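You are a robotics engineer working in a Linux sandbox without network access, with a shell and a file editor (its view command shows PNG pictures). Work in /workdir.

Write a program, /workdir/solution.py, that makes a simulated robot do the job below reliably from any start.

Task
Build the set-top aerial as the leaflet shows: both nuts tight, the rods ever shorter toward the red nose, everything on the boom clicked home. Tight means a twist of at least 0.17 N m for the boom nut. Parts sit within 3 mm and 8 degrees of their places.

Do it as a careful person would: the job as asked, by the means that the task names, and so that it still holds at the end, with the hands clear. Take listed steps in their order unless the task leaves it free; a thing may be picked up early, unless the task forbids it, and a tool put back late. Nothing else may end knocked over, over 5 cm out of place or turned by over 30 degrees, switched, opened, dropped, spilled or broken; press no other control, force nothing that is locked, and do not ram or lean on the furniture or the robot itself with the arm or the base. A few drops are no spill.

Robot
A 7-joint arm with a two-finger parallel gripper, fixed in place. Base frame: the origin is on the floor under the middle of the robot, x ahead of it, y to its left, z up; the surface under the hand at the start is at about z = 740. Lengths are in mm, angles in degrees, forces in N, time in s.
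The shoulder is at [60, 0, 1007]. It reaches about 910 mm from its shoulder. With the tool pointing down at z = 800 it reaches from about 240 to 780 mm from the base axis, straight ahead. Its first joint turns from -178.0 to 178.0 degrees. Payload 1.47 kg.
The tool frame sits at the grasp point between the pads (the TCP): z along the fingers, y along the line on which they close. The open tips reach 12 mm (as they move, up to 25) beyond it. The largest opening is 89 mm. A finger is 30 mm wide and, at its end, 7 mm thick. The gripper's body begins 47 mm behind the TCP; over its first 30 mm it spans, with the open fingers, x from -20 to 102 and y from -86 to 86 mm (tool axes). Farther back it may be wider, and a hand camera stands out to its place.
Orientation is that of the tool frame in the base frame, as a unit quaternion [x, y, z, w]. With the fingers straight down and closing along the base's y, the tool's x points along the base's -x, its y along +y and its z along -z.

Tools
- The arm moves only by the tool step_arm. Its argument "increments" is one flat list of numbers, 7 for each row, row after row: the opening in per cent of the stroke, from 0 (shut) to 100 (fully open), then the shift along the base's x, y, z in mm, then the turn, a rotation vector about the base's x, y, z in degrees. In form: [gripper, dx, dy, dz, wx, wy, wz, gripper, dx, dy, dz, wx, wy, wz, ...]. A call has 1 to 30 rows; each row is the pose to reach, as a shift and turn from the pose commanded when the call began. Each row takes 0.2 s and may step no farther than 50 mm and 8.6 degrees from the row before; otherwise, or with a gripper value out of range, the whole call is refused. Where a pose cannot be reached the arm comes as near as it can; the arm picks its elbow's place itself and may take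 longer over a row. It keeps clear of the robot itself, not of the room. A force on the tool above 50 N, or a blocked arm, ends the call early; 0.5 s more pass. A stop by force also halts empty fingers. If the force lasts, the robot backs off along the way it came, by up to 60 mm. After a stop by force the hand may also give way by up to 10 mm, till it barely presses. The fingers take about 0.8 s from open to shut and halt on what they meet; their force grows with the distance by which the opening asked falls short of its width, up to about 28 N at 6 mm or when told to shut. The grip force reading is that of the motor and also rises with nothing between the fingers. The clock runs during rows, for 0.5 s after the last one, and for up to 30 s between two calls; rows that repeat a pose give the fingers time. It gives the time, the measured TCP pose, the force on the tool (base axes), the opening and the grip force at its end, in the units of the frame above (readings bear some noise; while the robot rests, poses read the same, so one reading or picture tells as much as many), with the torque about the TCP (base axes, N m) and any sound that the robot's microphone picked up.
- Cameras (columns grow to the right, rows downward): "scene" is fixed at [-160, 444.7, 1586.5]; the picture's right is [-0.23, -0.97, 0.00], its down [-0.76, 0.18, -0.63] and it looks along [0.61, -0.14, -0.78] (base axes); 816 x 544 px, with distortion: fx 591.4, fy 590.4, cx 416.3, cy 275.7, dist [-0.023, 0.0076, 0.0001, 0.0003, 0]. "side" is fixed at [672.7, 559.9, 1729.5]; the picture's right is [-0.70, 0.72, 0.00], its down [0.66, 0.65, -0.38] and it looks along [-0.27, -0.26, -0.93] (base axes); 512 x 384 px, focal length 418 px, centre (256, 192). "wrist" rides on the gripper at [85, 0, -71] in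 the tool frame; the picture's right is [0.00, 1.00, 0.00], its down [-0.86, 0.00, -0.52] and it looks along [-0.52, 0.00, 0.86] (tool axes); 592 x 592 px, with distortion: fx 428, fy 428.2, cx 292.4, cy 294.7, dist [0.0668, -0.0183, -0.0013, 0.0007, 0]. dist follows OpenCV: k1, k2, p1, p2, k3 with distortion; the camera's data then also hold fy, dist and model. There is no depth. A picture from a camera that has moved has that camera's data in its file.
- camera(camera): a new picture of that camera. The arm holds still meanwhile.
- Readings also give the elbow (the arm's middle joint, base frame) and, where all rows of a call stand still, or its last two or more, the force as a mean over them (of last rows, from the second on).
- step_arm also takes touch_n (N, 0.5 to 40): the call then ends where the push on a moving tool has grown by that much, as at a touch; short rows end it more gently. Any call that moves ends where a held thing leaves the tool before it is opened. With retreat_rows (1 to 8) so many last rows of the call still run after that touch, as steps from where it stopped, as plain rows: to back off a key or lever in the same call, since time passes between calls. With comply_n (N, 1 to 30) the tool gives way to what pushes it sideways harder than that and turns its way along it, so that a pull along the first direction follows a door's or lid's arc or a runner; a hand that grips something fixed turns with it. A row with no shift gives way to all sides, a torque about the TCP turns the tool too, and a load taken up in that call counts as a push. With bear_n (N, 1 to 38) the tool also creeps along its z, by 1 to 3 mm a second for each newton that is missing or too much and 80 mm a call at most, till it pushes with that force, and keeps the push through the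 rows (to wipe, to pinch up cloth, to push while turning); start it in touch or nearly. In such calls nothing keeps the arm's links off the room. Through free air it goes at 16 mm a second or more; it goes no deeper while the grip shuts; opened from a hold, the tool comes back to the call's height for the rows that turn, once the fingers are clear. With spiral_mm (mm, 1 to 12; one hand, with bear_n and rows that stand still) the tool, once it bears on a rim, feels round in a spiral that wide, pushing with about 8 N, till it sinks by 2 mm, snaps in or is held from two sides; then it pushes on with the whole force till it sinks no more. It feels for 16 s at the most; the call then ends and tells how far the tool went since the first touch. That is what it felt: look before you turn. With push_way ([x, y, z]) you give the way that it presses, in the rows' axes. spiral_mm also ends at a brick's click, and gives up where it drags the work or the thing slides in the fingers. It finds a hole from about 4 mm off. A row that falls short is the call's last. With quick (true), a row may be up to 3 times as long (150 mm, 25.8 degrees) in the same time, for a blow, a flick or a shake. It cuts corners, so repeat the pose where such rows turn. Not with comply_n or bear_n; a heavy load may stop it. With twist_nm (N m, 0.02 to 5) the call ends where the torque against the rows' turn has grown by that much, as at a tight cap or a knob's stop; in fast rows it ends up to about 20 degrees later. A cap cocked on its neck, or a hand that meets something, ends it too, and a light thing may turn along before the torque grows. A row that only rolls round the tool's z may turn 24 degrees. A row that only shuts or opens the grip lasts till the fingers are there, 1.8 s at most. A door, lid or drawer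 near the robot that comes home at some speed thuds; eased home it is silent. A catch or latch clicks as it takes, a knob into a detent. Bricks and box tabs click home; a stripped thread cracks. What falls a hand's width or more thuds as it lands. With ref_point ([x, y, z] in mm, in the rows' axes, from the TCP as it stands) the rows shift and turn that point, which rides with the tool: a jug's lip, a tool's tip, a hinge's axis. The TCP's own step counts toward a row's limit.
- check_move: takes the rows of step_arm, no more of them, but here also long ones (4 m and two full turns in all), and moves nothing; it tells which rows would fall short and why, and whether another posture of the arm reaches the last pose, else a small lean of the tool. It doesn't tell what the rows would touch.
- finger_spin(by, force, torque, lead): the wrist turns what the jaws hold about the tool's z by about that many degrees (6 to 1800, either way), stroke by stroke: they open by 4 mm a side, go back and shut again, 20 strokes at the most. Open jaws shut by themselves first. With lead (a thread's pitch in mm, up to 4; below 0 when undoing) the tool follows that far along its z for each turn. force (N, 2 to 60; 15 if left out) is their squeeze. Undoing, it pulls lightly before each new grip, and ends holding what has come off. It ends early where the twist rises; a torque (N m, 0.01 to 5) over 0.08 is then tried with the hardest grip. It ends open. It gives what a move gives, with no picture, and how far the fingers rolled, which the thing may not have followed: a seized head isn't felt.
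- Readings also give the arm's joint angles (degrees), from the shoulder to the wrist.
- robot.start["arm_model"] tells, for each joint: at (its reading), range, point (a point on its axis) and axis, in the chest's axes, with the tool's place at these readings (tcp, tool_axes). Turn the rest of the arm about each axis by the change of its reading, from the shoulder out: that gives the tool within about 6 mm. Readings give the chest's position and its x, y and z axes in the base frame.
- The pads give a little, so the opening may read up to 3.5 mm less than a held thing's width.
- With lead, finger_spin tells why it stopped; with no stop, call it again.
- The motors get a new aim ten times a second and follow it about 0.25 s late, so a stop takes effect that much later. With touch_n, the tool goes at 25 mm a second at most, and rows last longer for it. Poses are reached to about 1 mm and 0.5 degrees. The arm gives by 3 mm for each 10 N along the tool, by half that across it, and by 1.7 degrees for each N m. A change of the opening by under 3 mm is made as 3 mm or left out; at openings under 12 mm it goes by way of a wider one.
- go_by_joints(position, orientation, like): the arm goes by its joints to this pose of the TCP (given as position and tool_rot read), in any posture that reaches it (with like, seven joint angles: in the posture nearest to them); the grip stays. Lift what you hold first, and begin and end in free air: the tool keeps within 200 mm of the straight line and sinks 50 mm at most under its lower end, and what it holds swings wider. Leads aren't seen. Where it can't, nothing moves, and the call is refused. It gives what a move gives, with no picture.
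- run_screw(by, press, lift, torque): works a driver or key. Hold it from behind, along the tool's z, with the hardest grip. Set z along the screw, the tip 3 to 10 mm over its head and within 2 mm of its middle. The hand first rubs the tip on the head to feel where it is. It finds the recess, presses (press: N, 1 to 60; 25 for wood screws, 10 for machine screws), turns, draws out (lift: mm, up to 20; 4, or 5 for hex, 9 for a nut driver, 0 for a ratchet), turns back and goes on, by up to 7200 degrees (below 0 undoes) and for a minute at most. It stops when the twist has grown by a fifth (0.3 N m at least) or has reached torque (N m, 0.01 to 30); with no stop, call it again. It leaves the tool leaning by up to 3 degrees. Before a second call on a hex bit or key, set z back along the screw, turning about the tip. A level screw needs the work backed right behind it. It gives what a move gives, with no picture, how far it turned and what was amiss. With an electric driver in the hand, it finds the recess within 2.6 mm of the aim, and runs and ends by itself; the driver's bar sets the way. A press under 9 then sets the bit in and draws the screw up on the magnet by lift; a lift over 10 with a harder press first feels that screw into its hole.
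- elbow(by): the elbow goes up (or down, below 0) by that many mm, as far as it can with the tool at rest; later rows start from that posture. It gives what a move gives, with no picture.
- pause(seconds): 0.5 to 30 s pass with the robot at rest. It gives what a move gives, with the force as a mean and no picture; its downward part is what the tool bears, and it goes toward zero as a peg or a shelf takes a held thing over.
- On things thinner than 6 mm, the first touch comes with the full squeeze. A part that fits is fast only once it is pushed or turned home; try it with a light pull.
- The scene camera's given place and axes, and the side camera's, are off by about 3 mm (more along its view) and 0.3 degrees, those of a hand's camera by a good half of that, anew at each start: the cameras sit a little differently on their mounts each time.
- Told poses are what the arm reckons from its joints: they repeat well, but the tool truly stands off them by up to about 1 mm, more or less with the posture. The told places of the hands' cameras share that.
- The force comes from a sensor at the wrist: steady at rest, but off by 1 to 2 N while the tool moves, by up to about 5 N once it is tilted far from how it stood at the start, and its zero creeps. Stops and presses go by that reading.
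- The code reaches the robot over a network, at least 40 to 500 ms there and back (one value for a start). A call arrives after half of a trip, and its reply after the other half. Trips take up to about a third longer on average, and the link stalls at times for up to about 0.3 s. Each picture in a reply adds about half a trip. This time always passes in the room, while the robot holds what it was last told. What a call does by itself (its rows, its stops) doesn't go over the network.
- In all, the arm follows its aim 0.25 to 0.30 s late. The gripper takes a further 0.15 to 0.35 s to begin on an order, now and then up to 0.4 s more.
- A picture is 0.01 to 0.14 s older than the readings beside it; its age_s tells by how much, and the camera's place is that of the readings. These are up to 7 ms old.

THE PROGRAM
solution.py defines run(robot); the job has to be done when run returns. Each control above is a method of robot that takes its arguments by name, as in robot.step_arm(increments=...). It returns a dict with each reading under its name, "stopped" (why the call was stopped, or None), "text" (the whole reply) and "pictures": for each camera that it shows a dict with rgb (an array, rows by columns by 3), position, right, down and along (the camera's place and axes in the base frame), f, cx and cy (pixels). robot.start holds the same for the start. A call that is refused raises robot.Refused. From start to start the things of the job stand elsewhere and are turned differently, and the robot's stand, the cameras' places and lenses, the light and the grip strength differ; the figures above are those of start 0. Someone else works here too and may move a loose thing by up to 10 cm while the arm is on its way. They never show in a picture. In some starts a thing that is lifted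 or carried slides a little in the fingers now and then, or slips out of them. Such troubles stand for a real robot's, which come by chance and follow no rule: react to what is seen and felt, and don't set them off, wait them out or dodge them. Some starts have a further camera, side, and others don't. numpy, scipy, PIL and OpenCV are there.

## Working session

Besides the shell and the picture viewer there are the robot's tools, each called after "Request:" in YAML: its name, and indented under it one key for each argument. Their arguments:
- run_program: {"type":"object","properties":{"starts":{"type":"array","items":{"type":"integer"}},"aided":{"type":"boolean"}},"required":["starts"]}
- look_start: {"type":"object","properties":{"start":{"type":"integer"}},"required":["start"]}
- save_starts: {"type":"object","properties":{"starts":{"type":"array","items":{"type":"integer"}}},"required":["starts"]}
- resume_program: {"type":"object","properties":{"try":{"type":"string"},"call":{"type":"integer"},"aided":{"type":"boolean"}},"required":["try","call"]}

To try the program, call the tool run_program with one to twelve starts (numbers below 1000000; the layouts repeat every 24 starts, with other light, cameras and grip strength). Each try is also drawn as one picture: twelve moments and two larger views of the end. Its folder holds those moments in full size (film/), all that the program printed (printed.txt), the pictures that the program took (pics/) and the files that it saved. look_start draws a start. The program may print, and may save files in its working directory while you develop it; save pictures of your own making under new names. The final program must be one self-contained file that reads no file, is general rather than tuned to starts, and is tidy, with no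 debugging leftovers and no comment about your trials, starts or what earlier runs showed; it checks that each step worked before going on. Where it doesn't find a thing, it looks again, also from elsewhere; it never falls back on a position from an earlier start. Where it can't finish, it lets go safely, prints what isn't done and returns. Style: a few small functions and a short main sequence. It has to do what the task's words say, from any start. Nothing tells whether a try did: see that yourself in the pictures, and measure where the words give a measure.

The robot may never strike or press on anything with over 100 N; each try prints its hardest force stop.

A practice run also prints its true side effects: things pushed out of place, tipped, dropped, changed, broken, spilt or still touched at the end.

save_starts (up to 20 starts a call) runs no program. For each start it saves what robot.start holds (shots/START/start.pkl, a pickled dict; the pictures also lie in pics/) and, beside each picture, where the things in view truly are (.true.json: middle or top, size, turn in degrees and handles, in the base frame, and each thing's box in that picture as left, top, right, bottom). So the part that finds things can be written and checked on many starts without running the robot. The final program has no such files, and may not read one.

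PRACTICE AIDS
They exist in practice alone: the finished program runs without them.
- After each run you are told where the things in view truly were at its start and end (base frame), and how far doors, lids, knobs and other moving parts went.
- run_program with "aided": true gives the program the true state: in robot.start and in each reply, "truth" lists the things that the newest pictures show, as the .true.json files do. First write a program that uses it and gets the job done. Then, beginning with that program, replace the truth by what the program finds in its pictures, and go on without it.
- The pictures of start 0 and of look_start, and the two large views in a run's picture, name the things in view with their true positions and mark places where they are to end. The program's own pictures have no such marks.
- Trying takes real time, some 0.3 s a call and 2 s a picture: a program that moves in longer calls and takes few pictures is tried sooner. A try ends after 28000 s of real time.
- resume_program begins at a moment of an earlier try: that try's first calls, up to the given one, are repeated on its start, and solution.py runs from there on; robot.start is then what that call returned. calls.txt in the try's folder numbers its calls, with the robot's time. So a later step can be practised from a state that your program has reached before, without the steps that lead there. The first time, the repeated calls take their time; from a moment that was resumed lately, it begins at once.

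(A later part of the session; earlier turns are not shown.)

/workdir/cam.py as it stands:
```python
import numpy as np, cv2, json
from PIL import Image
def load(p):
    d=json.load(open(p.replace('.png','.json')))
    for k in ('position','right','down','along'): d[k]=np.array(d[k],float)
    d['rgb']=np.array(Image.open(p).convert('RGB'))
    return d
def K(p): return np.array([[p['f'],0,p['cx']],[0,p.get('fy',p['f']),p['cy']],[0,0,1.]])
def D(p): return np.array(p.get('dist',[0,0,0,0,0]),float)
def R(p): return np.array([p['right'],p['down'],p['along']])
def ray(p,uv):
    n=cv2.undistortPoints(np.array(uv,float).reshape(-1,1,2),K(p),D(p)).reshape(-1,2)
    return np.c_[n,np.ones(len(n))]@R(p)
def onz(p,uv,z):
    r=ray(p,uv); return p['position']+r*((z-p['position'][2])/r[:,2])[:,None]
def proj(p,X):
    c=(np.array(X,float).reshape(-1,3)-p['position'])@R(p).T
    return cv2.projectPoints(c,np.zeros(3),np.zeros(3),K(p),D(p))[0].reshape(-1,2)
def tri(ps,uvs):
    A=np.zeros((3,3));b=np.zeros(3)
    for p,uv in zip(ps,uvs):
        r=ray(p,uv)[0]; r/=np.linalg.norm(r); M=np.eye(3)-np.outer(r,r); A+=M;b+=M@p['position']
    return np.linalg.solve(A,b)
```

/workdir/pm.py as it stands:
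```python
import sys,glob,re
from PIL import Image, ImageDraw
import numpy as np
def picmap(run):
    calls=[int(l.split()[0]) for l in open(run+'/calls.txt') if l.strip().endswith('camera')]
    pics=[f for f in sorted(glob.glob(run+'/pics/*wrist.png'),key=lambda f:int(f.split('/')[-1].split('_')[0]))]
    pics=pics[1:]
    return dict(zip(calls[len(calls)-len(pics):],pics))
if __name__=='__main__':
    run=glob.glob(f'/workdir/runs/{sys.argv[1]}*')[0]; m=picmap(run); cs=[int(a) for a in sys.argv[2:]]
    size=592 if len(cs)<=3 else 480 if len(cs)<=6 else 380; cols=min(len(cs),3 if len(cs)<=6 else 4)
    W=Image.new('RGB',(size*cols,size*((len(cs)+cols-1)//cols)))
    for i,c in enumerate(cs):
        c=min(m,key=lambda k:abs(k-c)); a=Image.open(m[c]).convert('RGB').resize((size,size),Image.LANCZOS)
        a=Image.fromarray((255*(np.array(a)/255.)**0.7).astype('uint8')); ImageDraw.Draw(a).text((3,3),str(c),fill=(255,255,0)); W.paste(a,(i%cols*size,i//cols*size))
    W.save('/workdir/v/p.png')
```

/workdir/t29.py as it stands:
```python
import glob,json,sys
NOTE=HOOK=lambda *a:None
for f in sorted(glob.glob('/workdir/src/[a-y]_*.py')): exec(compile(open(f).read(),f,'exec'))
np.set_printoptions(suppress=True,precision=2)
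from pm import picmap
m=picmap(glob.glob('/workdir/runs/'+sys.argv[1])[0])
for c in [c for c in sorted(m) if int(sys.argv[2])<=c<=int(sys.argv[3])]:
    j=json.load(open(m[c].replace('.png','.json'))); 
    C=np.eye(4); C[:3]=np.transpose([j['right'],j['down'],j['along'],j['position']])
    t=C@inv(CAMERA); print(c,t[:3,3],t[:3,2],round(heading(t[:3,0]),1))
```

View /workdir/runs/058_start231/film.png

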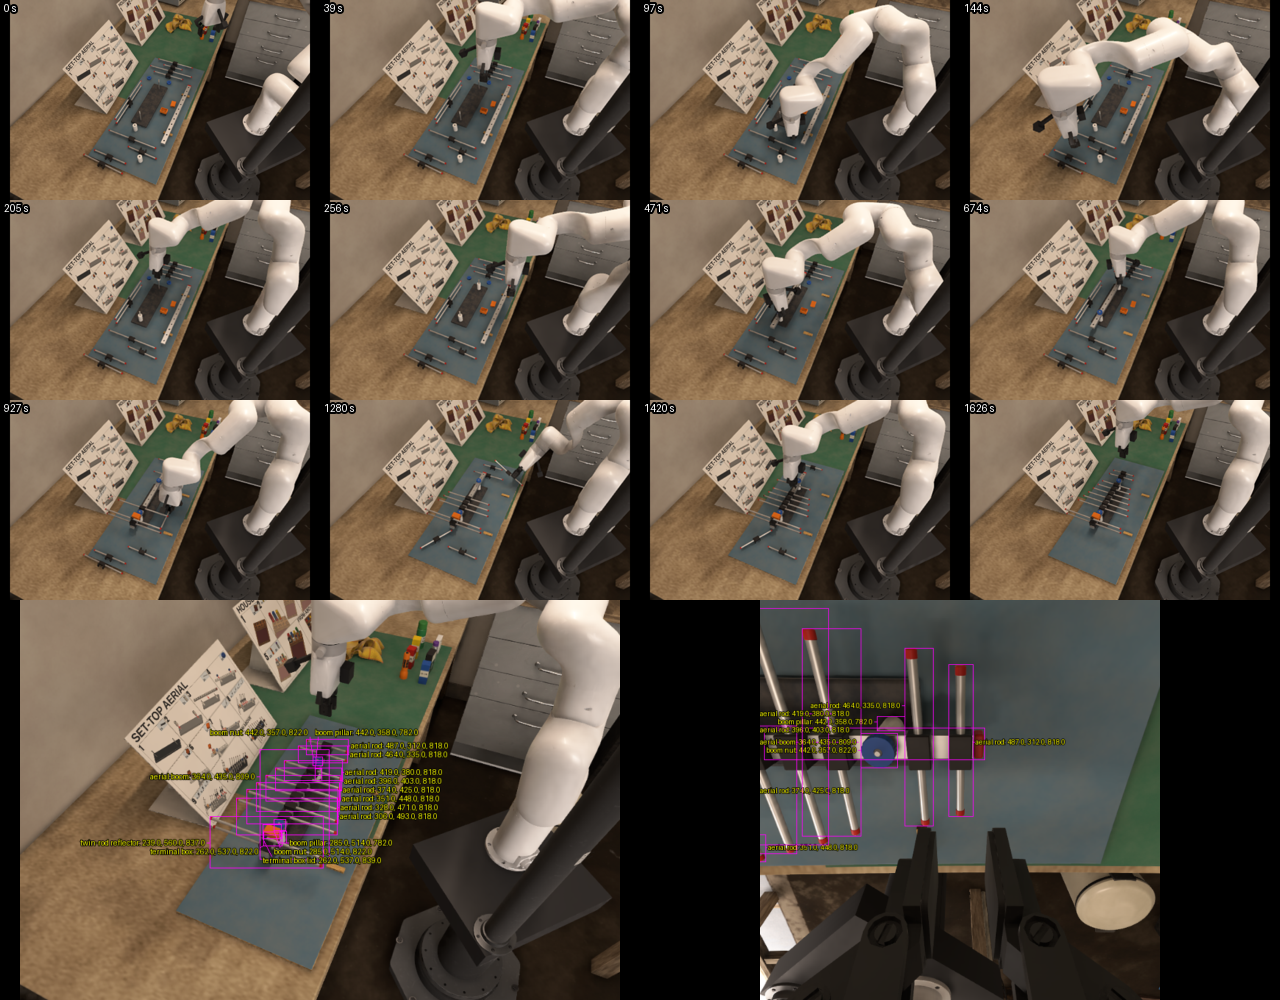

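Request:
run_program:
  starts: [241,242,243,244,245,246,247,248,249,250,251,252]

```text
start 241: the program ran to its end; ended at 1262 s after 596 calls; force stops 0; side effects: none; picture: runs/059_start241/film.png
truly, at the start (base frame, mm): aerial boom middle [402.0, 329.0, 763.0], turned -45.0 degrees; boom pillar middle [225.0, 518.0, 768.0], turned -100.0 degrees; boom pillar middle [402.0, 438.0, 768.0], turned -20.0 degrees; boom nut middle [511.0, 295.0, 754.0], turned -10.0 degrees; boom nut middle [733.0, 368.0, 754.0], turned 52.0 degrees; aerial rod middle [682.0, 244.0, 760.0], turned -45.0 degrees; aerial rod middle [342.0, 585.0, 760.0], turned -45.0 degrees; aerial rod middle [736.0, 190.0, 760.0], turned -45.0 degrees; aerial rod middle [288.0, 639.0, 760.0], turned -45.0 degrees; aerial rod middle [655.0, 271.0, 760.0], turned -45.0 degrees; aerial rod middle [185.0, 592.0, 757.0], turned -43.0 degrees; aerial rod middle [315.0, 612.0, 760.0], turned -45.0 degrees; aerial rod middle [709.0, 217.0, 760.0], turned -45.0 degrees; twin-rod reflector middle [541.0, 534.0, 779.0], turned 45.0 degrees; terminal box middle [438.0, 226.0, 758.0], turned -108.0 degrees; terminal box lid middle [468.0, 352.0, 755.0], turned -45.0 degrees
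truly, at the end (base frame, mm): aerial boom middle [507.0, 434.0, 809.0], turned -45.0 degrees; boom pillar middle [584.0, 356.0, 782.0], turned -147.0 degrees; boom pillar middle [427.0, 515.0, 782.0], turned -27.0 degrees; boom nut middle [428.0, 514.0, 822.0], turned -39.0 degrees; boom nut middle [584.0, 357.0, 822.0], turned -36.0 degrees; aerial rod middle [448.0, 493.0, 818.0], turned -45.0 degrees; aerial rod middle [471.0, 470.0, 818.0], turned 135.0 degrees; aerial rod middle [493.0, 447.0, 818.0], turned -45.0 degrees; aerial rod middle [516.0, 425.0, 818.0], turned -45.0 degrees; aerial rod middle [538.0, 402.0, 818.0], turned -45.0 degrees; aerial rod middle [561.0, 379.0, 818.0], turned 135.0 degrees; aerial rod middle [606.0, 334.0, 818.0], turned -45.0 degrees; aerial rod middle [629.0, 311.0, 818.0], turned -45.0 degrees; twin-rod reflector middle [382.0, 559.0, 837.0], turned -45.0 degrees; terminal box middle [404.0, 537.0, 822.0], turned -45.0 degrees; terminal box lid middle [404.0, 537.0, 839.0], turned -44.0 degrees
The lid needs another try: something lies in the way.
The aerial is built.

start 242: the program ran to its end; ended at 231 s after 88 calls; force stops 0; side effects: none; picture: runs/059_start242/film.png
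truly, at the start (base frame, mm): aerial boom middle [402.0, 400.0, 763.0], turned -45.0 degrees; boom pillar middle [348.0, 516.0, 768.0], turned -71.0 degrees; boom pillar middle [431.0, 294.0, 760.0], turned 179.0 degrees; boom nut middle [483.0, 386.0, 754.0], turned -138.0 degrees; boom nut middle [582.0, 345.0, 754.0], turned -12.0 degrees; aerial rod middle [682.0, 315.0, 760.0], turned -45.0 degrees; aerial rod middle [341.0, 656.0, 760.0], turned -45.0 degrees; aerial rod middle [736.0, 261.0, 760.0], turned -45.0 degrees; aerial rod middle [288.0, 709.0, 760.0], turned -45.0 degrees; aerial rod middle [655.0, 342.0, 760.0], turned -45.0 degrees; aerial rod middle [261.0, 736.0, 760.0], turned -45.0 degrees; aerial rod middle [314.0, 682.0, 760.0], turned -45.0 degrees; aerial rod middle [709.0, 288.0, 760.0], turned -45.0 degrees; twin-rod reflector middle [542.0, 578.0, 779.0], turned -136.0 degrees; terminal box middle [428.0, 463.0, 764.0], turned -45.0 degrees; terminal box lid middle [452.0, 415.0, 755.0], turned -48.0 degrees
truly, at the end (base frame, mm): aerial boom middle [402.0, 400.0, 763.0], turned -45.0 degrees; boom pillar middle [348.0, 516.0, 768.0], turned -71.0 degrees; boom pillar middle [431.0, 294.0, 760.0], turned 179.0 degrees; boom nut middle [483.0, 386.0, 754.0], turned -138.0 degrees; boom nut middle [582.0, 345.0, 754.0], turned -12.0 degrees; aerial rod middle [682.0, 315.0, 760.0], turned -45.0 degrees; aerial rod middle [341.0, 656.0, 760.0], turned -45.0 degrees; aerial rod middle [736.0, 261.0, 760.0], turned -45.0 degrees; aerial rod middle [288.0, 709.0, 760.0], turned -45.0 degrees; aerial rod middle [655.0, 342.0, 760.0], turned -45.0 degrees; aerial rod middle [261.0, 736.0, 760.0], turned -45.0 degrees; aerial rod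 middle [314.0, 682.0, 760.0], turned -45.0 degrees; aerial rod middle [709.0, 288.0, 760.0], turned -45.0 degrees; twin-rod reflector middle [542.0, 578.0, 779.0], turned -136.0 degrees; terminal box middle [428.0, 463.0, 764.0], turned -45.0 degrees; terminal box lid middle [452.0, 415.0, 755.0], turned -48.0 degrees
The kit needs another look: a pose is out of reach.
The kit needs another look: a pose is out of reach.
The kit needs another look: a pose is out of reach.
Stopped, since the kit could not be made out. Not mounted: pillar, pillar, boom, nut, nut, box, lid, reflector, rod 260, rod 240, rod 220, rod 200, rod 180, rod 160, rod 140, rod 120.

start 243: the program ran to its end; ended at 1533 s after 659 calls; force stops 0; side effects: none; picture: runs/059_start243/film.png
truly, at the start (base frame, mm): aerial boom middle [367.0, 294.0, 763.0], turned -45.0 degrees; boom pillar middle [319.0, 504.0, 768.0], turned -118.0 degrees; boom pillar middle [331.0, 446.0, 768.0], turned -59.0 degrees; boom nut middle [423.0, 185.0, 754.0], turned -59.0 degrees; boom nut middle [516.0, 234.0, 754.0], turned -45.0 degrees; aerial rod middle [647.0, 209.0, 760.0], turned -45.0 degrees; aerial rod middle [306.0, 550.0, 760.0], turned -45.0 degrees; aerial rod middle [726.0, 123.0, 754.0], turned -32.0 degrees; aerial rod middle [252.0, 603.0, 760.0], turned -45.0 degrees; aerial rod middle [620.0, 236.0, 760.0], turned -45.0 degrees; aerial rod middle [160.0, 589.0, 757.0], turned 147.0 degrees; aerial rod middle [279.0, 576.0, 760.0], turned -45.0 degrees; aerial rod middle [674.0, 182.0, 760.0], turned -45.0 degrees; twin-rod reflector middle [514.0, 499.0, 779.0], turned 50.0 degrees; terminal box middle [377.0, 543.0, 760.0], turned 114.0 degrees; terminal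 box lid middle [612.0, 292.0, 755.0], turned -38.0 degrees
truly, at the end (base frame, mm): aerial boom middle [473.0, 400.0, 809.0], turned -45.0 degrees; boom pillar middle [392.0, 479.0, 782.0], turned -133.0 degrees; boom pillar middle [549.0, 322.0, 782.0], turned -82.0 degrees; boom nut middle [549.0, 322.0, 822.0], turned -90.0 degrees; boom nut middle [392.0, 479.0, 822.0], turned -67.0 degrees; aerial rod middle [414.0, 459.0, 818.0], turned -45.0 degrees; aerial rod middle [437.0, 436.0, 818.0], turned -45.0 degrees; aerial rod middle [459.0, 413.0, 818.0], turned -45.0 degrees; aerial rod middle [482.0, 391.0, 818.0], turned -45.0 degrees; aerial rod middle [504.0, 368.0, 818.0], turned 135.0 degrees; aerial rod middle [527.0, 345.0, 818.0], turned -45.0 degrees; aerial rod middle [572.0, 300.0, 818.0], turned -45.0 degrees; aerial rod middle [595.0, 277.0, 818.0], turned -45.0 degrees; twin-rod reflector middle [347.0, 525.0, 837.0], turned 135.0 degrees; terminal box middle [370.0, 502.0, 822.0], turned 135.0 degrees; terminal box lid middle [370.0, 502.0, 839.0], turned 134.0 degrees
The nut needs another try: something lies in the way.
The nut needs another try: the nut is not where it should be.
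The aerial is built.

start 244: the program ran to its end; ended at 1419 s after 561 calls; force stops 0; side effects: none; picture: runs/059_start244/film.png
truly, at the start (base frame, mm): aerial boom middle [402.0, 329.0, 763.0], turned -45.0 degrees; boom pillar middle [316.0, 490.0, 768.0], turned 180.0 degrees; boom pillar middle [408.0, 567.0, 768.0], turned 57.0 degrees; boom nut middle [699.0, 370.0, 754.0], turned -58.0 degrees; boom nut middle [561.0, 241.0, 754.0], turned 121.0 degrees; aerial rod middle [682.0, 244.0, 760.0], turned -45.0 degrees; aerial rod middle [341.0, 585.0, 760.0], turned -45.0 degrees; aerial rod middle [736.0, 191.0, 760.0], turned -45.0 degrees; aerial rod middle [288.0, 639.0, 760.0], turned -45.0 degrees; aerial rod middle [655.0, 271.0, 760.0], turned -45.0 degrees; aerial rod middle [261.0, 665.0, 760.0], turned -45.0 degrees; aerial rod middle [314.0, 612.0, 760.0], turned -45.0 degrees; aerial rod middle [709.0, 217.0, 760.0], turned -45.0 degrees; twin-rod reflector middle [541.0, 534.0, 779.0], turned 45.0 degrees; terminal box middle [329.0, 319.0, 754.0], turned -135.0 degrees; terminal box lid middle [468.0, 352.0, 755.0], turned -45.0 degrees
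truly, at the end (base frame, mm): aerial boom middle [507.0, 435.0, 809.0], turned -45.0 degrees; boom pillar middle [427.0, 515.0, 782.0], turned 169.0 degrees; boom pillar middle [584.0, 358.0, 782.0], turned 29.0 degrees; boom nut middle [584.0, 357.0, 822.0], turned -152.0 degrees; boom nut middle [427.0, 515.0, 822.0], turned 96.0 degrees; aerial rod middle [448.0, 494.0, 818.0], turned -45.0 degrees; aerial rod middle [471.0, 471.0, 818.0], turned -45.0 degrees; aerial rod middle [493.0, 449.0, 818.0], turned -45.0 degrees; aerial rod middle [516.0, 426.0, 818.0], turned -45.0 degrees; aerial rod middle [538.0, 404.0, 818.0], turned -45.0 degrees; aerial rod middle [561.0, 381.0, 818.0], turned -45.0 degrees; aerial rod middle [606.0, 336.0, 818.0], turned -45.0 degrees; aerial rod middle [629.0, 313.0, 818.0], turned -45.0 degrees; twin-rod reflector middle [381.0, 561.0, 837.0], turned -45.0 degrees; terminal box middle [404.0, 538.0, 822.0], turned 135.0 degrees; terminal box lid middle [404.0, 538.0, 839.0], turned -45.0 degrees
The aerial is built.

start 245: the program ran to its end; ended at 1551 s after 699 calls; force stops 0; side effects: none; picture: runs/059_start245/film.png
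truly, at the start (base frame, mm): aerial boom middle [402.0, 329.0, 763.0], turned -45.0 degrees; boom pillar middle [367.0, 543.0, 768.0], turned -131.0 degrees; boom pillar middle [428.0, 225.0, 760.0], turned 155.0 degrees; boom nut middle [509.0, 311.0, 754.0], turned -45.0 degrees; boom nut middle [551.0, 269.0, 754.0], turned -45.0 degrees; aerial rod middle [682.0, 244.0, 760.0], turned -45.0 degrees; aerial rod middle [311.0, 555.0, 757.0], turned -44.0 degrees; aerial rod middle [736.0, 191.0, 760.0], turned -45.0 degrees; aerial rod middle [288.0, 639.0, 760.0], turned -45.0 degrees; aerial rod middle [655.0, 271.0, 760.0], turned -45.0 degrees; aerial rod middle [220.0, 678.0, 753.0], turned 135.0 degrees; aerial rod middle [314.0, 612.0, 760.0], turned -45.0 degrees; aerial rod middle [709.0, 217.0, 760.0], turned -45.0 degrees; twin-rod reflector middle [541.0, 534.0, 779.0], turned 45.0 degrees; terminal box middle [411.0, 381.0, 760.0], turned -135.0 degrees; terminal box lid middle [468.0, 352.0, 755.0], turned -45.0 degrees
truly, at the end (base frame, mm): aerial boom middle [506.0, 434.0, 809.0], turned -45.0 degrees; boom pillar middle [427.0, 513.0, 782.0], turned -153.0 degrees; boom pillar middle [584.0, 357.0, 782.0], turned 156.0 degrees; boom nut middle [427.0, 513.0, 822.0], turned -87.0 degrees; boom nut middle [584.0, 357.0, 822.0], turned -21.0 degrees; aerial rod middle [447.0, 492.0, 818.0], turned -45.0 degrees; aerial rod middle [470.0, 470.0, 818.0], turned -45.0 degrees; aerial rod middle [493.0, 447.0, 818.0], turned -45.0 degrees; aerial rod middle [515.0, 424.0, 818.0], turned -45.0 degrees; aerial rod middle [538.0, 402.0, 818.0], turned -45.0 degrees; aerial rod middle [561.0, 379.0, 818.0], turned 135.0 degrees; aerial rod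 middle [606.0, 334.0, 818.0], turned -45.0 degrees; aerial rod middle [629.0, 312.0, 818.0], turned -45.0 degrees; twin-rod reflector middle [381.0, 558.0, 837.0], turned -45.0 degrees; terminal box middle [403.0, 536.0, 822.0], turned 135.0 degrees; terminal box lid middle [403.0, 536.0, 839.0], turned -44.0 degrees
The nut needs another try: the nut is not where it should be.
The box needs another try: the box is not where it should be.
The box needs another try: the box is not where it should be.
The rod 240 needs another try: the hand was stopped on its way.
The rod 240 has dropped out of the fingers.
The aerial is built.

start 246: the program ran to its end; ended at 1299 s after 510 calls; force stops 0; side effects: none; picture: runs/059_start246/film.png
truly, at the start (base frame, mm): aerial boom middle [296.0, 294.0, 763.0], turned -45.0 degrees; boom pillar middle [136.0, 441.0, 768.0], turned -108.0 degrees; boom pillar middle [253.0, 423.0, 768.0], turned -117.0 degrees; boom nut middle [494.0, 223.0, 754.0], turned 115.0 degrees; boom nut middle [477.0, 168.0, 754.0], turned -70.0 degrees; aerial rod middle [576.0, 209.0, 760.0], turned -45.0 degrees; aerial rod middle [235.0, 550.0, 760.0], turned -45.0 degrees; aerial rod middle [630.0, 155.0, 760.0], turned -45.0 degrees; aerial rod middle [181.0, 603.0, 760.0], turned -45.0 degrees; aerial rod middle [298.0, 234.0, 757.0], turned -135.0 degrees; aerial rod middle [155.0, 630.0, 760.0], turned -45.0 degrees; aerial rod middle [208.0, 576.0, 760.0], turned -45.0 degrees; aerial rod middle [603.0, 182.0, 760.0], turned -45.0 degrees; twin-rod reflector middle [435.0, 499.0, 779.0], turned 45.0 degrees; terminal box middle [322.0, 357.0, 764.0], turned -45.0 degrees; terminal box lid middle [373.0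, 306.0, 755.0], turned -54.0 degrees
truly, at the end (base frame, mm): aerial boom middle [401.0, 397.0, 809.0], turned -44.0 degrees; boom pillar middle [478.0, 322.0, 782.0], turned -160.0 degrees; boom pillar middle [320.0, 477.0, 782.0], turned -118.0 degrees; boom nut middle [319.0, 476.0, 822.0], turned 141.0 degrees; boom nut middle [478.0, 321.0, 822.0], turned -86.0 degrees; aerial rod middle [342.0, 455.0, 818.0], turned -44.0 degrees; aerial rod middle [365.0, 432.0, 818.0], turned 136.0 degrees; aerial rod middle [387.0, 410.0, 818.0], turned -44.0 degrees; aerial rod middle [410.0, 388.0, 818.0], turned -44.0 degrees; aerial rod middle [433.0, 366.0, 818.0], turned -44.0 degrees; aerial rod middle [456.0, 343.0, 818.0], turned -44.0 degrees; aerial rod middle [502.0, 299.0, 818.0], turned -45.0 degrees; aerial rod middle [525.0, 276.0, 818.0], turned -44.0 degrees; twin-rod reflector middle [274.0, 520.0, 837.0], turned -44.0 degrees; terminal box middle [297.0, 498.0, 822.0], turned -44.0 degrees; terminal box lid middle [297.0, 498.0, 839.0], turned -44.0 degrees
The nut needs another try: the hand was stopped on its way.
The nut has dropped out of the fingers.
The aerial is built.

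start 247: the program ran to its end; ended at 1484 s after 644 calls; force stops 0; side effects: none; picture: runs/059_start247/film.png
truly, at the start (base frame, mm): aerial boom middle [296.0, 364.0, 763.0], turned -45.0 degrees; boom pillar middle [247.0, 549.0, 768.0], turned -106.0 degrees; boom pillar middle [313.0, 621.0, 768.0], turned 165.0 degrees; boom nut middle [560.0, 410.0, 754.0], turned 98.0 degrees; boom nut middle [448.0, 276.0, 754.0], turned 145.0 degrees; aerial rod middle [576.0, 279.0, 760.0], turned -45.0 degrees; aerial rod middle [175.0, 561.0, 757.0], turned 131.0 degrees; aerial rod middle [630.0, 226.0, 760.0], turned -45.0 degrees; aerial rod middle [182.0, 674.0, 760.0], turned -45.0 degrees; aerial rod middle [549.0, 306.0, 760.0], turned -45.0 degrees; aerial rod middle [155.0, 701.0, 760.0], turned -45.0 degrees; aerial rod middle [209.0, 647.0, 760.0], turned -45.0 degrees; aerial rod middle [603.0, 252.0, 760.0], turned -45.0 degrees; twin-rod reflector middle [452.0, 547.0, 779.0], turned 50.0 degrees; terminal box middle [213.0, 382.0, 758.0], turned 167.0 degrees; terminal box lid middle [419.0, 342.0, 755.0], turned -10.0 degrees
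truly, at the end (base frame, mm): aerial boom middle [400.0, 470.0, 809.0], turned -45.0 degrees; boom pillar middle [321.0, 550.0, 782.0], turned -120.0 degrees; boom pillar middle [478.0, 393.0, 782.0], turned 135.0 degrees; boom nut middle [321.0, 549.0, 822.0], turned 178.0 degrees; boom nut middle [478.0, 393.0, 822.0], turned 131.0 degrees; aerial rod middle [341.0, 528.0, 818.0], turned -45.0 degrees; aerial rod middle [364.0, 506.0, 818.0], turned 135.0 degrees; aerial rod middle [387.0, 483.0, 818.0], turned 135.0 degrees; aerial rod middle [410.0, 461.0, 818.0], turned -45.0 degrees; aerial rod middle [432.0, 438.0, 818.0], turned -45.0 degrees; aerial rod middle [455.0, 416.0, 818.0], turned -44.0 degrees; aerial rod middle [500.0, 371.0, 818.0], turned -44.0 degrees; aerial rod middle [523.0, 348.0, 818.0], turned -45.0 degrees; twin-rod reflector middle [275.0, 595.0, 837.0], turned -44.0 degrees; terminal box middle [297.0, 572.0, 822.0], turned 136.0 degrees; terminal box lid middle [297.0, 572.0, 839.0], turned -44.0 degrees
The rod 240 needs another try: the fingers missed it.
The rod 220 needs another try: the hand was stopped on its way.
The rod 220 has dropped out of the fingers.
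The rod 220 needs another try: the hand was stopped on its way.
The rod 220 has dropped out of the fingers.
The rod 180 needs another try: something lies in the way.
The aerial is built.

start 248: the program ran to its end; ended at 1554 s after 712 calls; force stops 0; side effects: none; picture: runs/059_start248/film.png
truly, at the start (base frame, mm): aerial boom middle [261.0, 400.0, 763.0], turned -45.0 degrees; boom pillar middle [44.0, 716.0, 760.0], turned 93.0 degrees; boom pillar middle [225.0, 629.0, 768.0], turned 85.0 degrees; boom nut middle [397.0, 335.0, 754.0], turned 127.0 degrees; boom nut middle [495.0, 400.0, 754.0], turned -37.0 degrees; aerial rod middle [541.0, 315.0, 760.0], turned -45.0 degrees; aerial rod middle [200.0, 656.0, 760.0], turned -45.0 degrees; aerial rod middle [595.0, 261.0, 760.0], turned -45.0 degrees; aerial rod middle [146.0, 709.0, 760.0], turned -45.0 degrees; aerial rod middle [514.0, 342.0, 760.0], turned -45.0 degrees; aerial rod middle [130.0, 797.0, 753.0], turned 139.0 degrees; aerial rod middle [173.0, 682.0, 760.0], turned -45.0 degrees; aerial rod middle [568.0, 288.0, 760.0], turned -45.0 degrees; twin-rod reflector middle [399.0, 605.0, 779.0], turned 45.0 degrees; terminal box middle [236.0, 519.0, 760.0], turned 77.0 degrees; terminal box lid middle [293.0, 429.0, 755.0], turned -161.0 degrees
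truly, at the end (base frame, mm): aerial boom middle [367.0, 506.0, 809.0], turned -45.0 degrees; boom pillar middle [443.0, 428.0, 782.0], turned 48.0 degrees; boom pillar middle [286.0, 585.0, 782.0], turned 63.0 degrees; boom nut middle [286.0, 585.0, 822.0], turned 99.0 degrees; boom nut middle [443.0, 428.0, 822.0], turned 46.0 degrees; aerial rod middle [308.0, 565.0, 818.0], turned -45.0 degrees; aerial rod middle [331.0, 542.0, 818.0], turned -45.0 degrees; aerial rod middle [353.0, 519.0, 818.0], turned -45.0 degrees; aerial rod middle [376.0, 497.0, 818.0], turned -45.0 degrees; aerial rod middle [398.0, 474.0, 818.0], turned -45.0 degrees; aerial rod middle [421.0, 451.0, 818.0], turned 135.0 degrees; aerial rod middle [466.0, 406.0, 818.0], turned -46.0 degrees; aerial rod middle [489.0, 383.0, 818.0], turned -45.0 degrees; twin-rod reflector middle [242.0, 631.0, 837.0], turned -45.0 degrees; terminal box middle [264.0, 608.0, 822.0], turned 135.0 degrees; terminal box lid middle [264.0, 608.0, 839.0], turned 134.0 degrees
The lid needs another try: something lies in the way.
The rod 180 needs another try: something lies in the way.
The rod 160 needs another try: the hand was stopped on its way.
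The rod 160 has dropped out of the fingers.
The rod 160 needs another try: the hand was stopped on its way.
The rod 160 has dropped out of the fingers.
The aerial is built.

start 249: the program ran to its end; ended at 1304 s after 554 calls; force stops 0; side effects: none; picture: runs/059_start249/film.png
truly, at the start (base frame, mm): aerial boom middle [261.0, 400.0, 763.0], turned -45.0 degrees; boom pillar middle [121.0, 490.0, 768.0], turned 22.0 degrees; boom pillar middle [310.0, 276.0, 760.0], turned 162.0 degrees; boom nut middle [575.0, 455.0, 754.0], turned -13.0 degrees; boom nut middle [496.0, 386.0, 754.0], turned 103.0 degrees; aerial rod middle [541.0, 315.0, 760.0], turned -45.0 degrees; aerial rod middle [200.0, 656.0, 760.0], turned -45.0 degrees; aerial rod middle [595.0, 261.0, 760.0], turned -45.0 degrees; aerial rod middle [146.0, 709.0, 760.0], turned -45.0 degrees; aerial rod middle [514.0, 342.0, 760.0], turned -45.0 degrees; aerial rod middle [119.0, 736.0, 760.0], turned -45.0 degrees; aerial rod middle [173.0, 682.0, 760.0], turned -45.0 degrees; aerial rod middle [568.0, 288.0, 760.0], turned -45.0 degrees; twin-rod reflector middle [399.0, 605.0, 779.0], turned 45.0 degrees; terminal box middle [188.0, 569.0, 760.0], turned -64.0 degrees; terminal box lid middle [327.0, 423.0, 755.0], turned -45.0 degrees
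truly, at the end (base frame, mm): aerial boom middle [365.0, 504.0, 809.0], turned -45.0 degrees; boom pillar middle [286.0, 584.0, 782.0], turned 7.0 degrees; boom pillar middle [442.0, 428.0, 782.0], turned 166.0 degrees; boom nut middle [442.0, 427.0, 822.0], turned -37.0 degrees; boom nut middle [285.0, 584.0, 822.0], turned 21.0 degrees; aerial rod middle [306.0, 563.0, 818.0], turned -45.0 degrees; aerial rod middle [329.0, 540.0, 818.0], turned 135.0 degrees; aerial rod middle [352.0, 518.0, 818.0], turned -45.0 degrees; aerial rod middle [374.0, 495.0, 818.0], turned -45.0 degrees; aerial rod middle [397.0, 472.0, 818.0], turned -45.0 degrees; aerial rod middle [419.0, 450.0, 818.0], turned -45.0 degrees; aerial rod middle [465.0, 404.0, 818.0], turned -45.0 degrees; aerial rod middle [487.0, 382.0, 818.0], turned -45.0 degrees; twin-rod reflector middle [240.0, 629.0, 837.0], turned -45.0 degrees; terminal box middle [263.0, 607.0, 822.0], turned 135.0 degrees; terminal box lid middle [263.0, 607.0, 839.0], turned -45.0 degrees
The rod 260 needs another try: the fingers met something.
The aerial is built.

start 250: the program ran to its end; ended at 1651 s after 677 calls; force stops 0; side effects: none; picture: runs/059_start250/film.png
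truly, at the start (base frame, mm): aerial boom middle [332.0, 329.0, 763.0], turned -45.0 degrees; boom pillar middle [280.0, 522.0, 768.0], turned 81.0 degrees; boom pillar middle [254.0, 470.0, 768.0], turned 180.0 degrees; boom nut middle [551.0, 303.0, 754.0], turned -62.0 degrees; boom nut middle [617.0, 359.0, 754.0], turned -143.0 degrees; aerial rod middle [612.0, 244.0, 760.0], turned -45.0 degrees; aerial rod middle [271.0, 585.0, 760.0], turned -45.0 degrees; aerial rod middle [665.0, 190.0, 760.0], turned -45.0 degrees; aerial rod middle [217.0, 639.0, 760.0], turned -45.0 degrees; aerial rod middle [585.0, 271.0, 760.0], turned -45.0 degrees; aerial rod middle [214.0, 691.0, 757.0], turned -44.0 degrees; aerial rod middle [217.0, 585.0, 757.0], turned -43.0 degrees; aerial rod middle [638.0, 217.0, 760.0], turned -45.0 degrees; twin-rod reflector middle [470.0, 534.0, 779.0], turned 45.0 degrees; terminal box middle [329.0, 259.0, 755.0], turned -135.0 degrees; terminal box lid middle [428.0, 295.0, 755.0], turned 88.0 degrees
truly, at the end (base frame, mm): aerial boom middle [435.0, 434.0, 809.0], turned -45.0 degrees; boom pillar middle [513.0, 357.0, 782.0], turned 43.0 degrees; boom pillar middle [356.0, 514.0, 782.0], turned 177.0 degrees; boom nut middle [513.0, 357.0, 822.0], turned -164.0 degrees; boom nut middle [356.0, 514.0, 822.0], turned -71.0 degrees; aerial rod middle [377.0, 493.0, 818.0], turned -45.0 degrees; aerial rod middle [399.0, 470.0, 818.0], turned 135.0 degrees; aerial rod middle [422.0, 448.0, 818.0], turned -45.0 degrees; aerial rod middle [445.0, 425.0, 818.0], turned -45.0 degrees; aerial rod middle [467.0, 402.0, 818.0], turned -45.0 degrees; aerial rod middle [490.0, 380.0, 818.0], turned 135.0 degrees; aerial rod middle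 [535.0, 335.0, 818.0], turned 135.0 degrees; aerial rod middle [558.0, 312.0, 818.0], turned -45.0 degrees; twin-rod reflector middle [310.0, 559.0, 837.0], turned -45.0 degrees; terminal box middle [333.0, 537.0, 822.0], turned 135.0 degrees; terminal box lid middle [333.0, 537.0, 839.0], turned 136.0 degrees
The nut needs another try: the nut is not where it should be.
The rod 140 needs another try: the hand was stopped on its way.
The rod 140 has dropped out of the fingers.
The aerial is built.

start 251: the program ran to its end; ended at 1198 s after 537 calls; force stops 0; side effects: none; picture: runs/059_start251/film.png
truly, at the start (base frame, mm): aerial boom middle [332.0, 258.0, 763.0], turned -45.0 degrees; boom pillar middle [272.0, 378.0, 768.0], turned -154.0 degrees; boom pillar middle [276.0, 257.0, 768.0], turned -143.0 degrees; boom nut middle [477.0, 175.0, 754.0], turned -67.0 degrees; boom nut middle [629.0, 315.0, 754.0], turned 62.0 degrees; aerial rod middle [612.0, 173.0, 760.0], turned -45.0 degrees; aerial rod middle [271.0, 514.0, 760.0], turned -45.0 degrees; aerial rod middle [665.0, 120.0, 760.0], turned -45.0 degrees; aerial rod middle [217.0, 568.0, 760.0], turned -45.0 degrees; aerial rod middle [585.0, 200.0, 760.0], turned -45.0 degrees; aerial rod middle [132.0, 538.0, 757.0], turned -49.0 degrees; aerial rod middle [244.0, 541.0, 760.0], turned -45.0 degrees; aerial rod middle [639.0, 146.0, 760.0], turned -45.0 degrees; twin-rod reflector middle [470.0, 463.0, 779.0], turned 45.0 degrees; terminal box middle [325.0, 501.0, 760.0], turned -165.0 degrees; terminal box lid middle [361.0, 296.0, 755.0], turned 168.0 degrees
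truly, at the end (base frame, mm): aerial boom middle [435.0, 364.0, 809.0], turned -45.0 degrees; boom pillar middle [512.0, 286.0, 782.0], turned 174.0 degrees; boom pillar middle [357.0, 443.0, 782.0], turned -138.0 degrees; boom nut middle [513.0, 286.0, 822.0], turned -85.0 degrees; boom nut middle [356.0, 443.0, 822.0], turned 42.0 degrees; aerial rod middle [377.0, 422.0, 818.0], turned -45.0 degrees; aerial rod middle [399.0, 400.0, 818.0], turned 135.0 degrees; aerial rod middle [422.0, 377.0, 818.0], turned -45.0 degrees; aerial rod middle [444.0, 354.0, 818.0], turned -45.0 degrees; aerial rod middle [467.0, 332.0, 818.0], turned -45.0 degrees; aerial rod middle [490.0, 309.0, 818.0], turned 135.0 degrees; aerial rod middle [535.0, 264.0, 818.0], turned -45.0 degrees; aerial rod middle [557.0, 241.0, 818.0], turned -45.0 degrees; twin-rod reflector middle [310.0, 489.0, 837.0], turned -45.0 degrees; terminal box middle [333.0, 466.0, 822.0], turned 135.0 degrees; terminal box lid middle [333.0, 466.0, 839.0], turned 135.0 degrees
The aerial is built.

start 252: the program ran to its end; ended at 1530 s after 730 calls; force stops 0; side effects: none; picture: runs/059_start252/film.png
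truly, at the start (base frame, mm): aerial boom middle [296.0, 364.0, 763.0], turned -45.0 degrees; boom pillar middle [201.0, 523.0, 768.0], turned -97.0 degrees; boom pillar middle [247.0, 480.0, 768.0], turned 123.0 degrees; boom nut middle [586.0, 468.0, 754.0], turned -71.0 degrees; boom nut middle [539.0, 357.0, 754.0], turned 135.0 degrees; aerial rod middle [576.0, 280.0, 760.0], turned -45.0 degrees; aerial rod middle [235.0, 620.0, 760.0], turned -45.0 degrees; aerial rod middle [656.0, 199.0, 753.0], turned -30.0 degrees; aerial rod middle [182.0, 414.0, 757.0], turned -135.0 degrees; aerial rod middle [549.0, 306.0, 760.0], turned -45.0 degrees; aerial rod middle [174.0, 748.0, 757.0], turned 136.0 degrees; aerial rod middle [208.0, 647.0, 760.0], turned -45.0 degrees; aerial rod middle [603.0, 253.0, 760.0], turned -45.0 degrees; twin-rod reflector middle [435.0, 569.0, 779.0], turned 45.0 degrees; terminal box middle [322.0, 428.0, 764.0], turned -45.0 degrees; terminal box lid middle [362.0, 388.0, 755.0], turned -45.0 degrees
truly, at the end (base frame, mm): aerial boom middle [400.0, 470.0, 809.0], turned -45.0 degrees; boom pillar middle [478.0, 393.0, 782.0], turned -150.0 degrees; boom pillar middle [321.0, 549.0, 782.0], turned 108.0 degrees; boom nut middle [321.0, 549.0, 822.0], turned -108.0 degrees; boom nut middle [478.0, 392.0, 822.0], turned 41.0 degrees; aerial rod middle [342.0, 529.0, 818.0], turned -45.0 degrees; aerial rod middle [364.0, 506.0, 818.0], turned -45.0 degrees; aerial rod middle [387.0, 483.0, 818.0], turned -45.0 degrees; aerial rod middle [410.0, 461.0, 818.0], turned -45.0 degrees; aerial rod middle [432.0, 438.0, 818.0], turned 135.0 degrees; aerial rod middle [455.0, 415.0, 818.0], turned -45.0 degrees; aerial rod middle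 [500.0, 370.0, 818.0], turned -45.0 degrees; aerial rod middle [522.0, 347.0, 818.0], turned -45.0 degrees; twin-rod reflector middle [275.0, 595.0, 837.0], turned -45.0 degrees; terminal box middle [298.0, 573.0, 822.0], turned -45.0 degrees; terminal box lid middle [298.0, 573.0, 839.0], turned -45.0 degrees
The pillar needs another try: something lies in the way.
The lid needs another try: something lies in the way.
The rod 260 needs another try: something lies in the way.
The rod 200 needs another try: the hand was stopped on its way.
The rod 200 needs another try: something lies in the way.
The rod 160 needs another try: the fingers missed it.
The aerial is built.
```

```bash
cd /workdir && export OPENBLAS_NUM_THREADS=1 && awk '{printf "%s:%s:%s  ", $1,$2,substr($4,1,6)} END {print ""}' runs/059_start242/calls.txt; python3 t29.py 059_start242 0 100; echo; python3 t29.py 056_start218 0 60;  head -60 runs/056_start218/calls.txt | awk '{printf "%s:%s:%s  ", $1,$2,substr($4,1,6)} END {print ""}'
```

```text
1:2.9:go_by_  2:3.8:step_a  3:3.9:camera  4:8.4:step_a  5:8.5:camera  6:12.4:step_a  7:12.5:camera  8:16.6:step_a  9:16.7:camera  10:21.6:step_a  11:26.2:step_a  12:27.4:elbow  13:29.0:step_a  14:29.9:step_a  15:30.7:step_a  16:30.8:camera  17:33.0:step_a  18:33.0:camera  19:37.8:step_a  20:42.5:step_a  21:42.5:camera  22:44.5:step_a  23:45.8:elbow  24:46.7:step_a  25:46.8:camera  26:51.5:step_a  27:55.3:step_a  28:55.4:camera  29:86.8:go_by_  30:88.4:step_a  31:88.5:camera  32:93.0:step_a  33:93.1:camera  34:97.0:step_a  35:97.1:camera  36:101.4:step_a  37:101.5:camera  38:107.0:step_a  39:111.7:step_a  40:113.0:elbow  41:113.8:step_a  42:113.9:camera  43:116.7:step_a  44:116.7:camera  45:122.3:step_a  46:126.9:step_a  47:128.0:elbow  48:128.9:step_a  49:129.0:camera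  50:131.7:step_a  51:132.8:elbow  52:134.5:step_a  53:134.6:camera  54:139.3:step_a  55:143.9:step_a  56:144.0:camera  57:175.5:go_by_  58:176.9:step_a  59:177.0:camera  60:180.7:step_a  61:180.8:camera  62:184.7:step_a  63:184.8:camera  64:188.4:step_a  65:188.4:camera  66:193.2:step_a  67:197.8:step_a  68:199.0:elbow  69:199.8:step_a  70:200.7:step_a  71:201.8:step_a  72:201.9:camera  73:204.0:step_a  74:204.1:camera  75:208.8:step_a  76:213.4:step_a  77:214.4:elbow  78:215.2:step_a  79:215.3:camera  80:217.3:step_a  81:218.4:elbow  82:219.3:step_a  83:219.3:camera  84:224.1:step_a  85:228.7:step_a  86:229.7:elbow  87:230.5:step_a  88:230.6:camera  
3 [ 407.5   385.88 1090.45] [ 0.  0. -1.] 168.0
5 [ 407.91  385.88 1090.33] [ 0. -0. -1.] 47.8
7 [ 407.96  385.83 1089.9 ] [-0.  0. -1.] -72.4
9 [ 357.26  595.41 1003.57] [ 0.  0. -1.] -53.8
16 [ 185.16  654.79 1002.95] [-0.  0. -1.] -163.8
18 [ 378.54  497.81 1002.55] [ 0. -0. -1.] 173.5
21 [ 515.41  378.45 1002.8 ] [-0.    0.01 -1.  ] -76.5
25 [ 667.29  177.99 1002.76] [-0. -0. -1.] -100.3
28 [ 591.08  343.16 1002.38] [-0.  0. -1.] 149.4
31 [ 408.31  386.02 1160.25] [ 0. -0. -1.] 168.0
33 [ 408.48  386.76 1160.02] [-0.  0. -1.] 47.7
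35 [ 408.84  386.95 1159.7 ] [ 0. -0. -1.] -72.1
37 [ 357.95  596.39 1002.7 ] [ 0.  0. -1.] -54.0
42 [ 184.63  654.42 1002.17] [-0. -0. -1.] -163.9
44 [ 378.65  499.8  1002.74] [ 0. -0. -1.] 173.7
49 [ 515.21  378.49 1002.4 ] [-0.  0. -1.] -76.8
53 [ 667.09  176.93 1002.57] [-0. -0. -1.] -100.6
56 [ 590.98  342.54 1002.07] [ 0.  0. -1.] 149.4
59 [ 407.82  387.05 1040.45] [ 0. -0. -1.] 167.9
61 [ 407.94  387.67 1040.39] [ 0.01 -0.   -1.  ] 47.9
63 [ 408.47  387.14 1040.17] [-0. -0. -1.] -72.3
65 [ 357.42  597.76 1002.65] [ 0.  0. -1.] -53.8
72 [ 184.44  654.15 1002.89] [ 0.01  0.   -1.  ] -163.7
74 [ 378.    498.2  1002.73] [ 0. -0. -1.] 173.4
79 [ 514.87  378.51 1002.42] [ 0. -0. -1.] -76.5
83 [ 666.7   177.62 1002.6 ] [ 0. -0. -1.] -100.3
88 [ 591.52  343.49 1003.1 ] [ 0.    0.01 -1.  ] 149.8

3 [ 405.52  387.94 1089.92] [ 0.  0. -1.] 167.9
5 [ 404.93  388.77 1089.13] [-0. -0. -1.] 47.9
7 [ 405.34  388.78 1090.03] [ 0.  0. -1.] -72.1
11 [ 354.12  595.82 1002.59] [-0.    0.01 -1.  ] -53.2
16 [ 180.53  654.28 1003.  ] [ 0. -0. -1.] -163.4
18 [ 374.64  497.1  1002.97] [ 0.01 -0.   -1.  ] 173.7
21 [ 511.7   377.99 1002.96] [-0.    0.01 -1.  ] -76.4
25 [ 663.69  176.21 1001.69] [ 0.    0.01 -1.  ] -100.7
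30 [ 586.82  342.92 1002.69] [ 0. -0. -1.] 149.4
33 [ 406.59  386.76 1160.05] [ 0. -0. -1.] 168.1
35 [ 406.89  386.48 1159.87] [-0.  0. -1.] 48.0
37 [ 406.61  386.96 1160.12] [ 0.  0. -1.] -72.0
39 [ 352.1   598.87 1001.74] [ 0. -0. -1.] -53.2
44 [ 179.69  656.61 1002.55] [-0.01  0.   -1.  ] -163.2
46 [ 370.84  501.15 1003.47] [-0.  0. -1.] 174.1
51 [ 509.85  381.4  1002.27] [ 0. -0. -1.] -76.0
55 [ 661.19  179.51 1002.5 ] [ 0.  0. -1.] -100.2
58 [ 583.96  344.07 1002.5 ] [ 0.01  0.   -1.  ] 150.1
1:2.6:go_by_  2:3.5:step_a  3:3.5:camera  4:7.5:step_a  5:7.6:camera  6:11.4:step_a  7:11.5:camera  8:15.0:step_a  9:15.8:step_a  10:16.6:step_a  11:16.6:camera  12:21.3:step_a  13:25.9:step_a  14:27.0:elbow  15:27.8:step_a  16:27.9:camera  17:30.0:step_a  18:30.1:camera  19:34.8:step_a  20:39.4:step_a  21:39.4:camera  22:42.1:step_a  23:43.2:elbow  24:44.8:step_a  25:44.8:camera  26:49.5:step_a  27:54.1:step_a  28:55.0:elbow  29:55.8:step_a  30:55.9:camera  31:87.3:go_by_  32:88.6:step_a  33:88.7:camera  34:92.6:step_a  35:92.6:camera  36:96.5:step_a  37:96.6:camera  38:100.4:step_a  39:100.5:camera  40:105.2:step_a  41:109.8:step_a  42:111.0:elbow  43:111.8:step_a  44:111.9:camera  45:114.6:step_a  46:114.7:camera  47:120.1:step_a  48:124.7:step_a  49:125.8:elbow  50:126.6:step_a  51:126.7:camera  52:129.3:step_a  53:130.3:elbow  54:131.9:step_a  55:132.0:camera  56:136.7:step_a  57:141.3:step_a  58:141.4:camera  59:175.2:step_a  60:179.4:step_a  
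```

View /workdir/runs/059_start242/film.png

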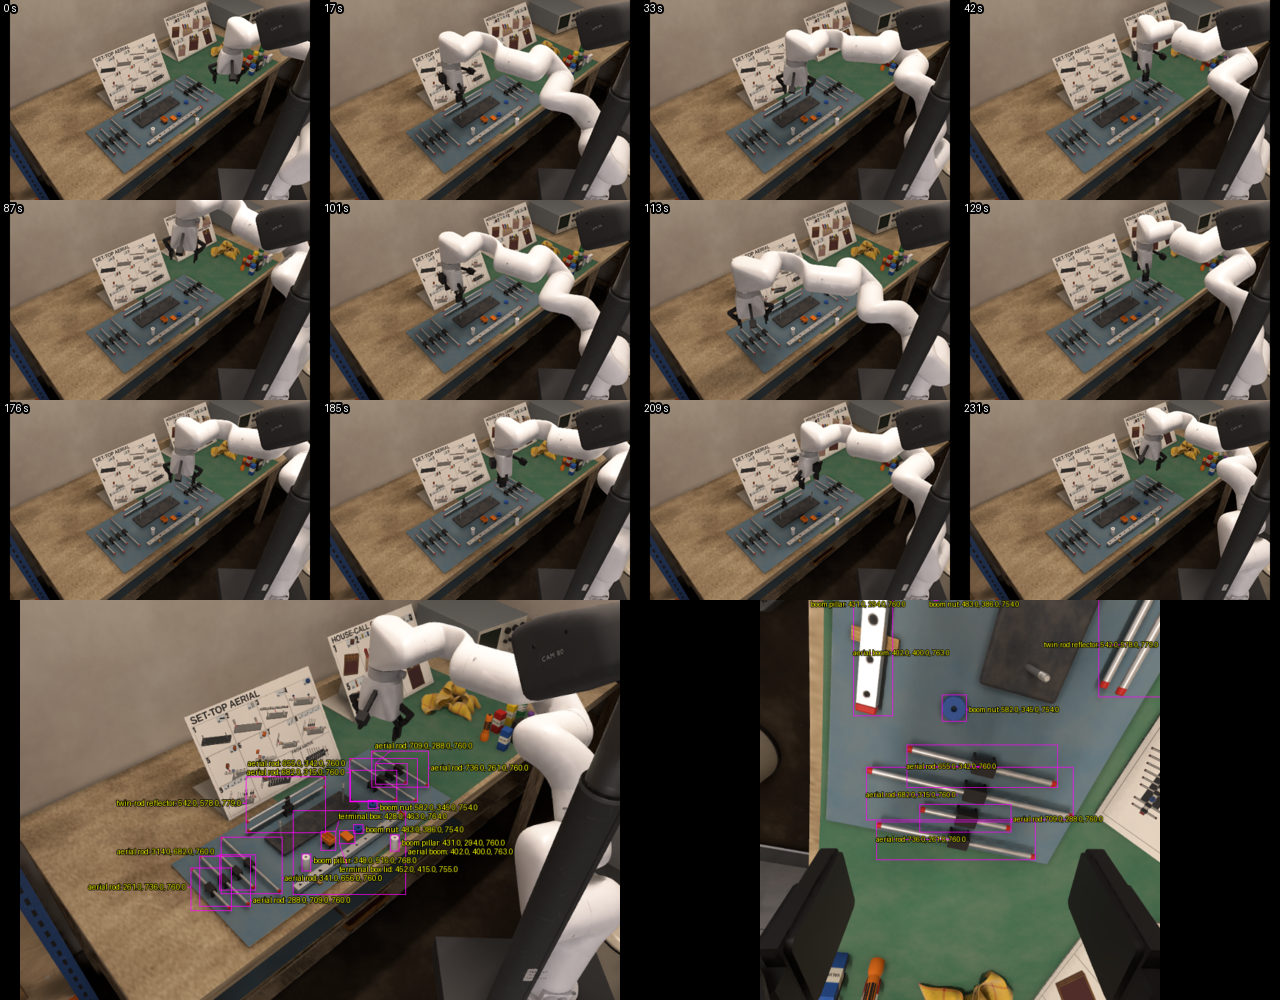

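```bash
cd /workdir && cat off.py && cat t30.py && ls runs/059_start242/pics | head -30
```

```text
import glob,json,sys,time,pickle
from cam import load
from PIL import Image
for _f in sorted(glob.glob('/workdir/src/[a-y]_*.py')): exec(compile(open(_f).read(),_f,'exec'))
NOTE=HOOK=lambda *a:None
WHERE=lambda *a:''
NAMES={'aerial boom':'boom','boom pillar':'pillar','boom nut':'nut','twin-rod reflector':'reflector','terminal box':'box','terminal box lid':'lid'}
def nm(t): return NAMES.get(t['name']) or 'rod %d'%t['size'][1]
def truth(k): return [dict(t,nm=nm(t)) for t in json.load(open(f'/workdir/shots/{k%24}/pics/000_scene.true.json'))['things']]
def views_of(run,n=None):
    vs=[View(load(f),Shape(finger_solids(89))) for f in sorted(glob.glob(run+'/pics/*wrist.png'))[:n]]
    tone=vs[0].board_tone()
    for v in vs: v.balance(tone)
    return vs
def draw(v,shape,T,size=300,half=40):
    c=v.pixels(carry(T,shape.middle)); h=half*428/norm(v.eye-T[:3,3]); s=size/2/h
    M=np.array([[s,0,size/2-s*c[0]],[0,s,size/2-s*c[1]]]); im=cv2.warpAffine((255*(v.rgb/255)**.7).astype('uint8'),M,(size,size),flags=cv2.INTER_CUBIC)
    m=match_edges(v,shape,T,2)
    if m:
        for p,a in zip(v.pixels(m[0]),m[4]): cv2.circle(im,tuple(int(x) for x in (p*s+M[:,2]).round()),1,(0,255,0) if a==a else (255,255,0),-1)
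    return im
import glob,json,sys,pickle
from PIL import Image
def NOTE(*a): print(*a)
HOOK=lambda *a:None
for f in sorted(glob.glob('/workdir/src/[a-y]_*.py')): exec(compile(open(f).read(),f,'exec'))
np.set_printoptions(suppress=True,precision=2)
def WHERE(S,p):
    if p.pose is None: return 'NONE'
    q=carry(inv(S.board.pose),p.place); return f"u{q[0]:.0f} v{q[1]:.0f} z{q[2]-S.board.top:.0f} tilt{angle(p.pose[:3,2],Z):.0f} {p.place.round()}"
def load(f):
    j=json.load(open(f.replace('.png','.json'))); j['rgb']=np.array(Image.open(f).convert('RGB')); return View(j,Shape(finger_solids(88.8)))
def first_views(run,k):
    d=glob.glob('/workdir/runs/'+run)[0]
    st=pickle.load(open(f'/workdir/shots/{k%24}/start.pkl','rb'))
    S=Scene(Arm(type('R',(),{'start':st})))
    views=[load(f) for f in sorted(glob.glob(d+'/pics/*wrist.png'))[:10]]
    S.tone=np.median([t for v in views[:4] if (t:=v.board_tone()) is not None],0)
    for v in views[:4]: v.balance(S.tone)
    for v in views[4:]: S.tone=v.balance(S.tone)
    S.board=Board(views,748); S.fixtures=S.board.fixtures()
    return S,views
if __name__=='__main__':
    S,views=first_views(sys.argv[1],int(sys.argv[2]))
    print(S.board.pose[:3,3],S.tone)
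    S.calibrate_on_foot(views); S.detect(S.parts,views)
    print([s.round() for s in Room(S,None).spots[:4]],S.ceiling)

    patch=np.concatenate([radius * np.array(circle(X, Y, 16)) for radius in (8, 20, 32, 44)])
    for p in S.parts:
        if p.name=='pillar' and len(sys.argv)>3: p.pose=None
    for s in Room(S,None).spots[:20]: print(s.round(),round(float(agreed(views,'board',s+patch).min()),2),end='; ')
000_scene.json
000_scene.png
000_side.json
000_side.png
000_wrist.json
000_wrist.png
003_wrist.json
003_wrist.png
006_wrist.json
006_wrist.png
008_wrist.json
008_wrist.png
011_wrist.json
011_wrist.png
019_wrist.json
019_wrist.png
022_wrist.json
022_wrist.png
026_wrist.json
026_wrist.png
030_wrist.json
030_wrist.png
034_wrist.json
034_wrist.png
038_wrist.json
038_wrist.png
041_wrist.json
041_wrist.png
043_wrist.json
043_wrist.png
```

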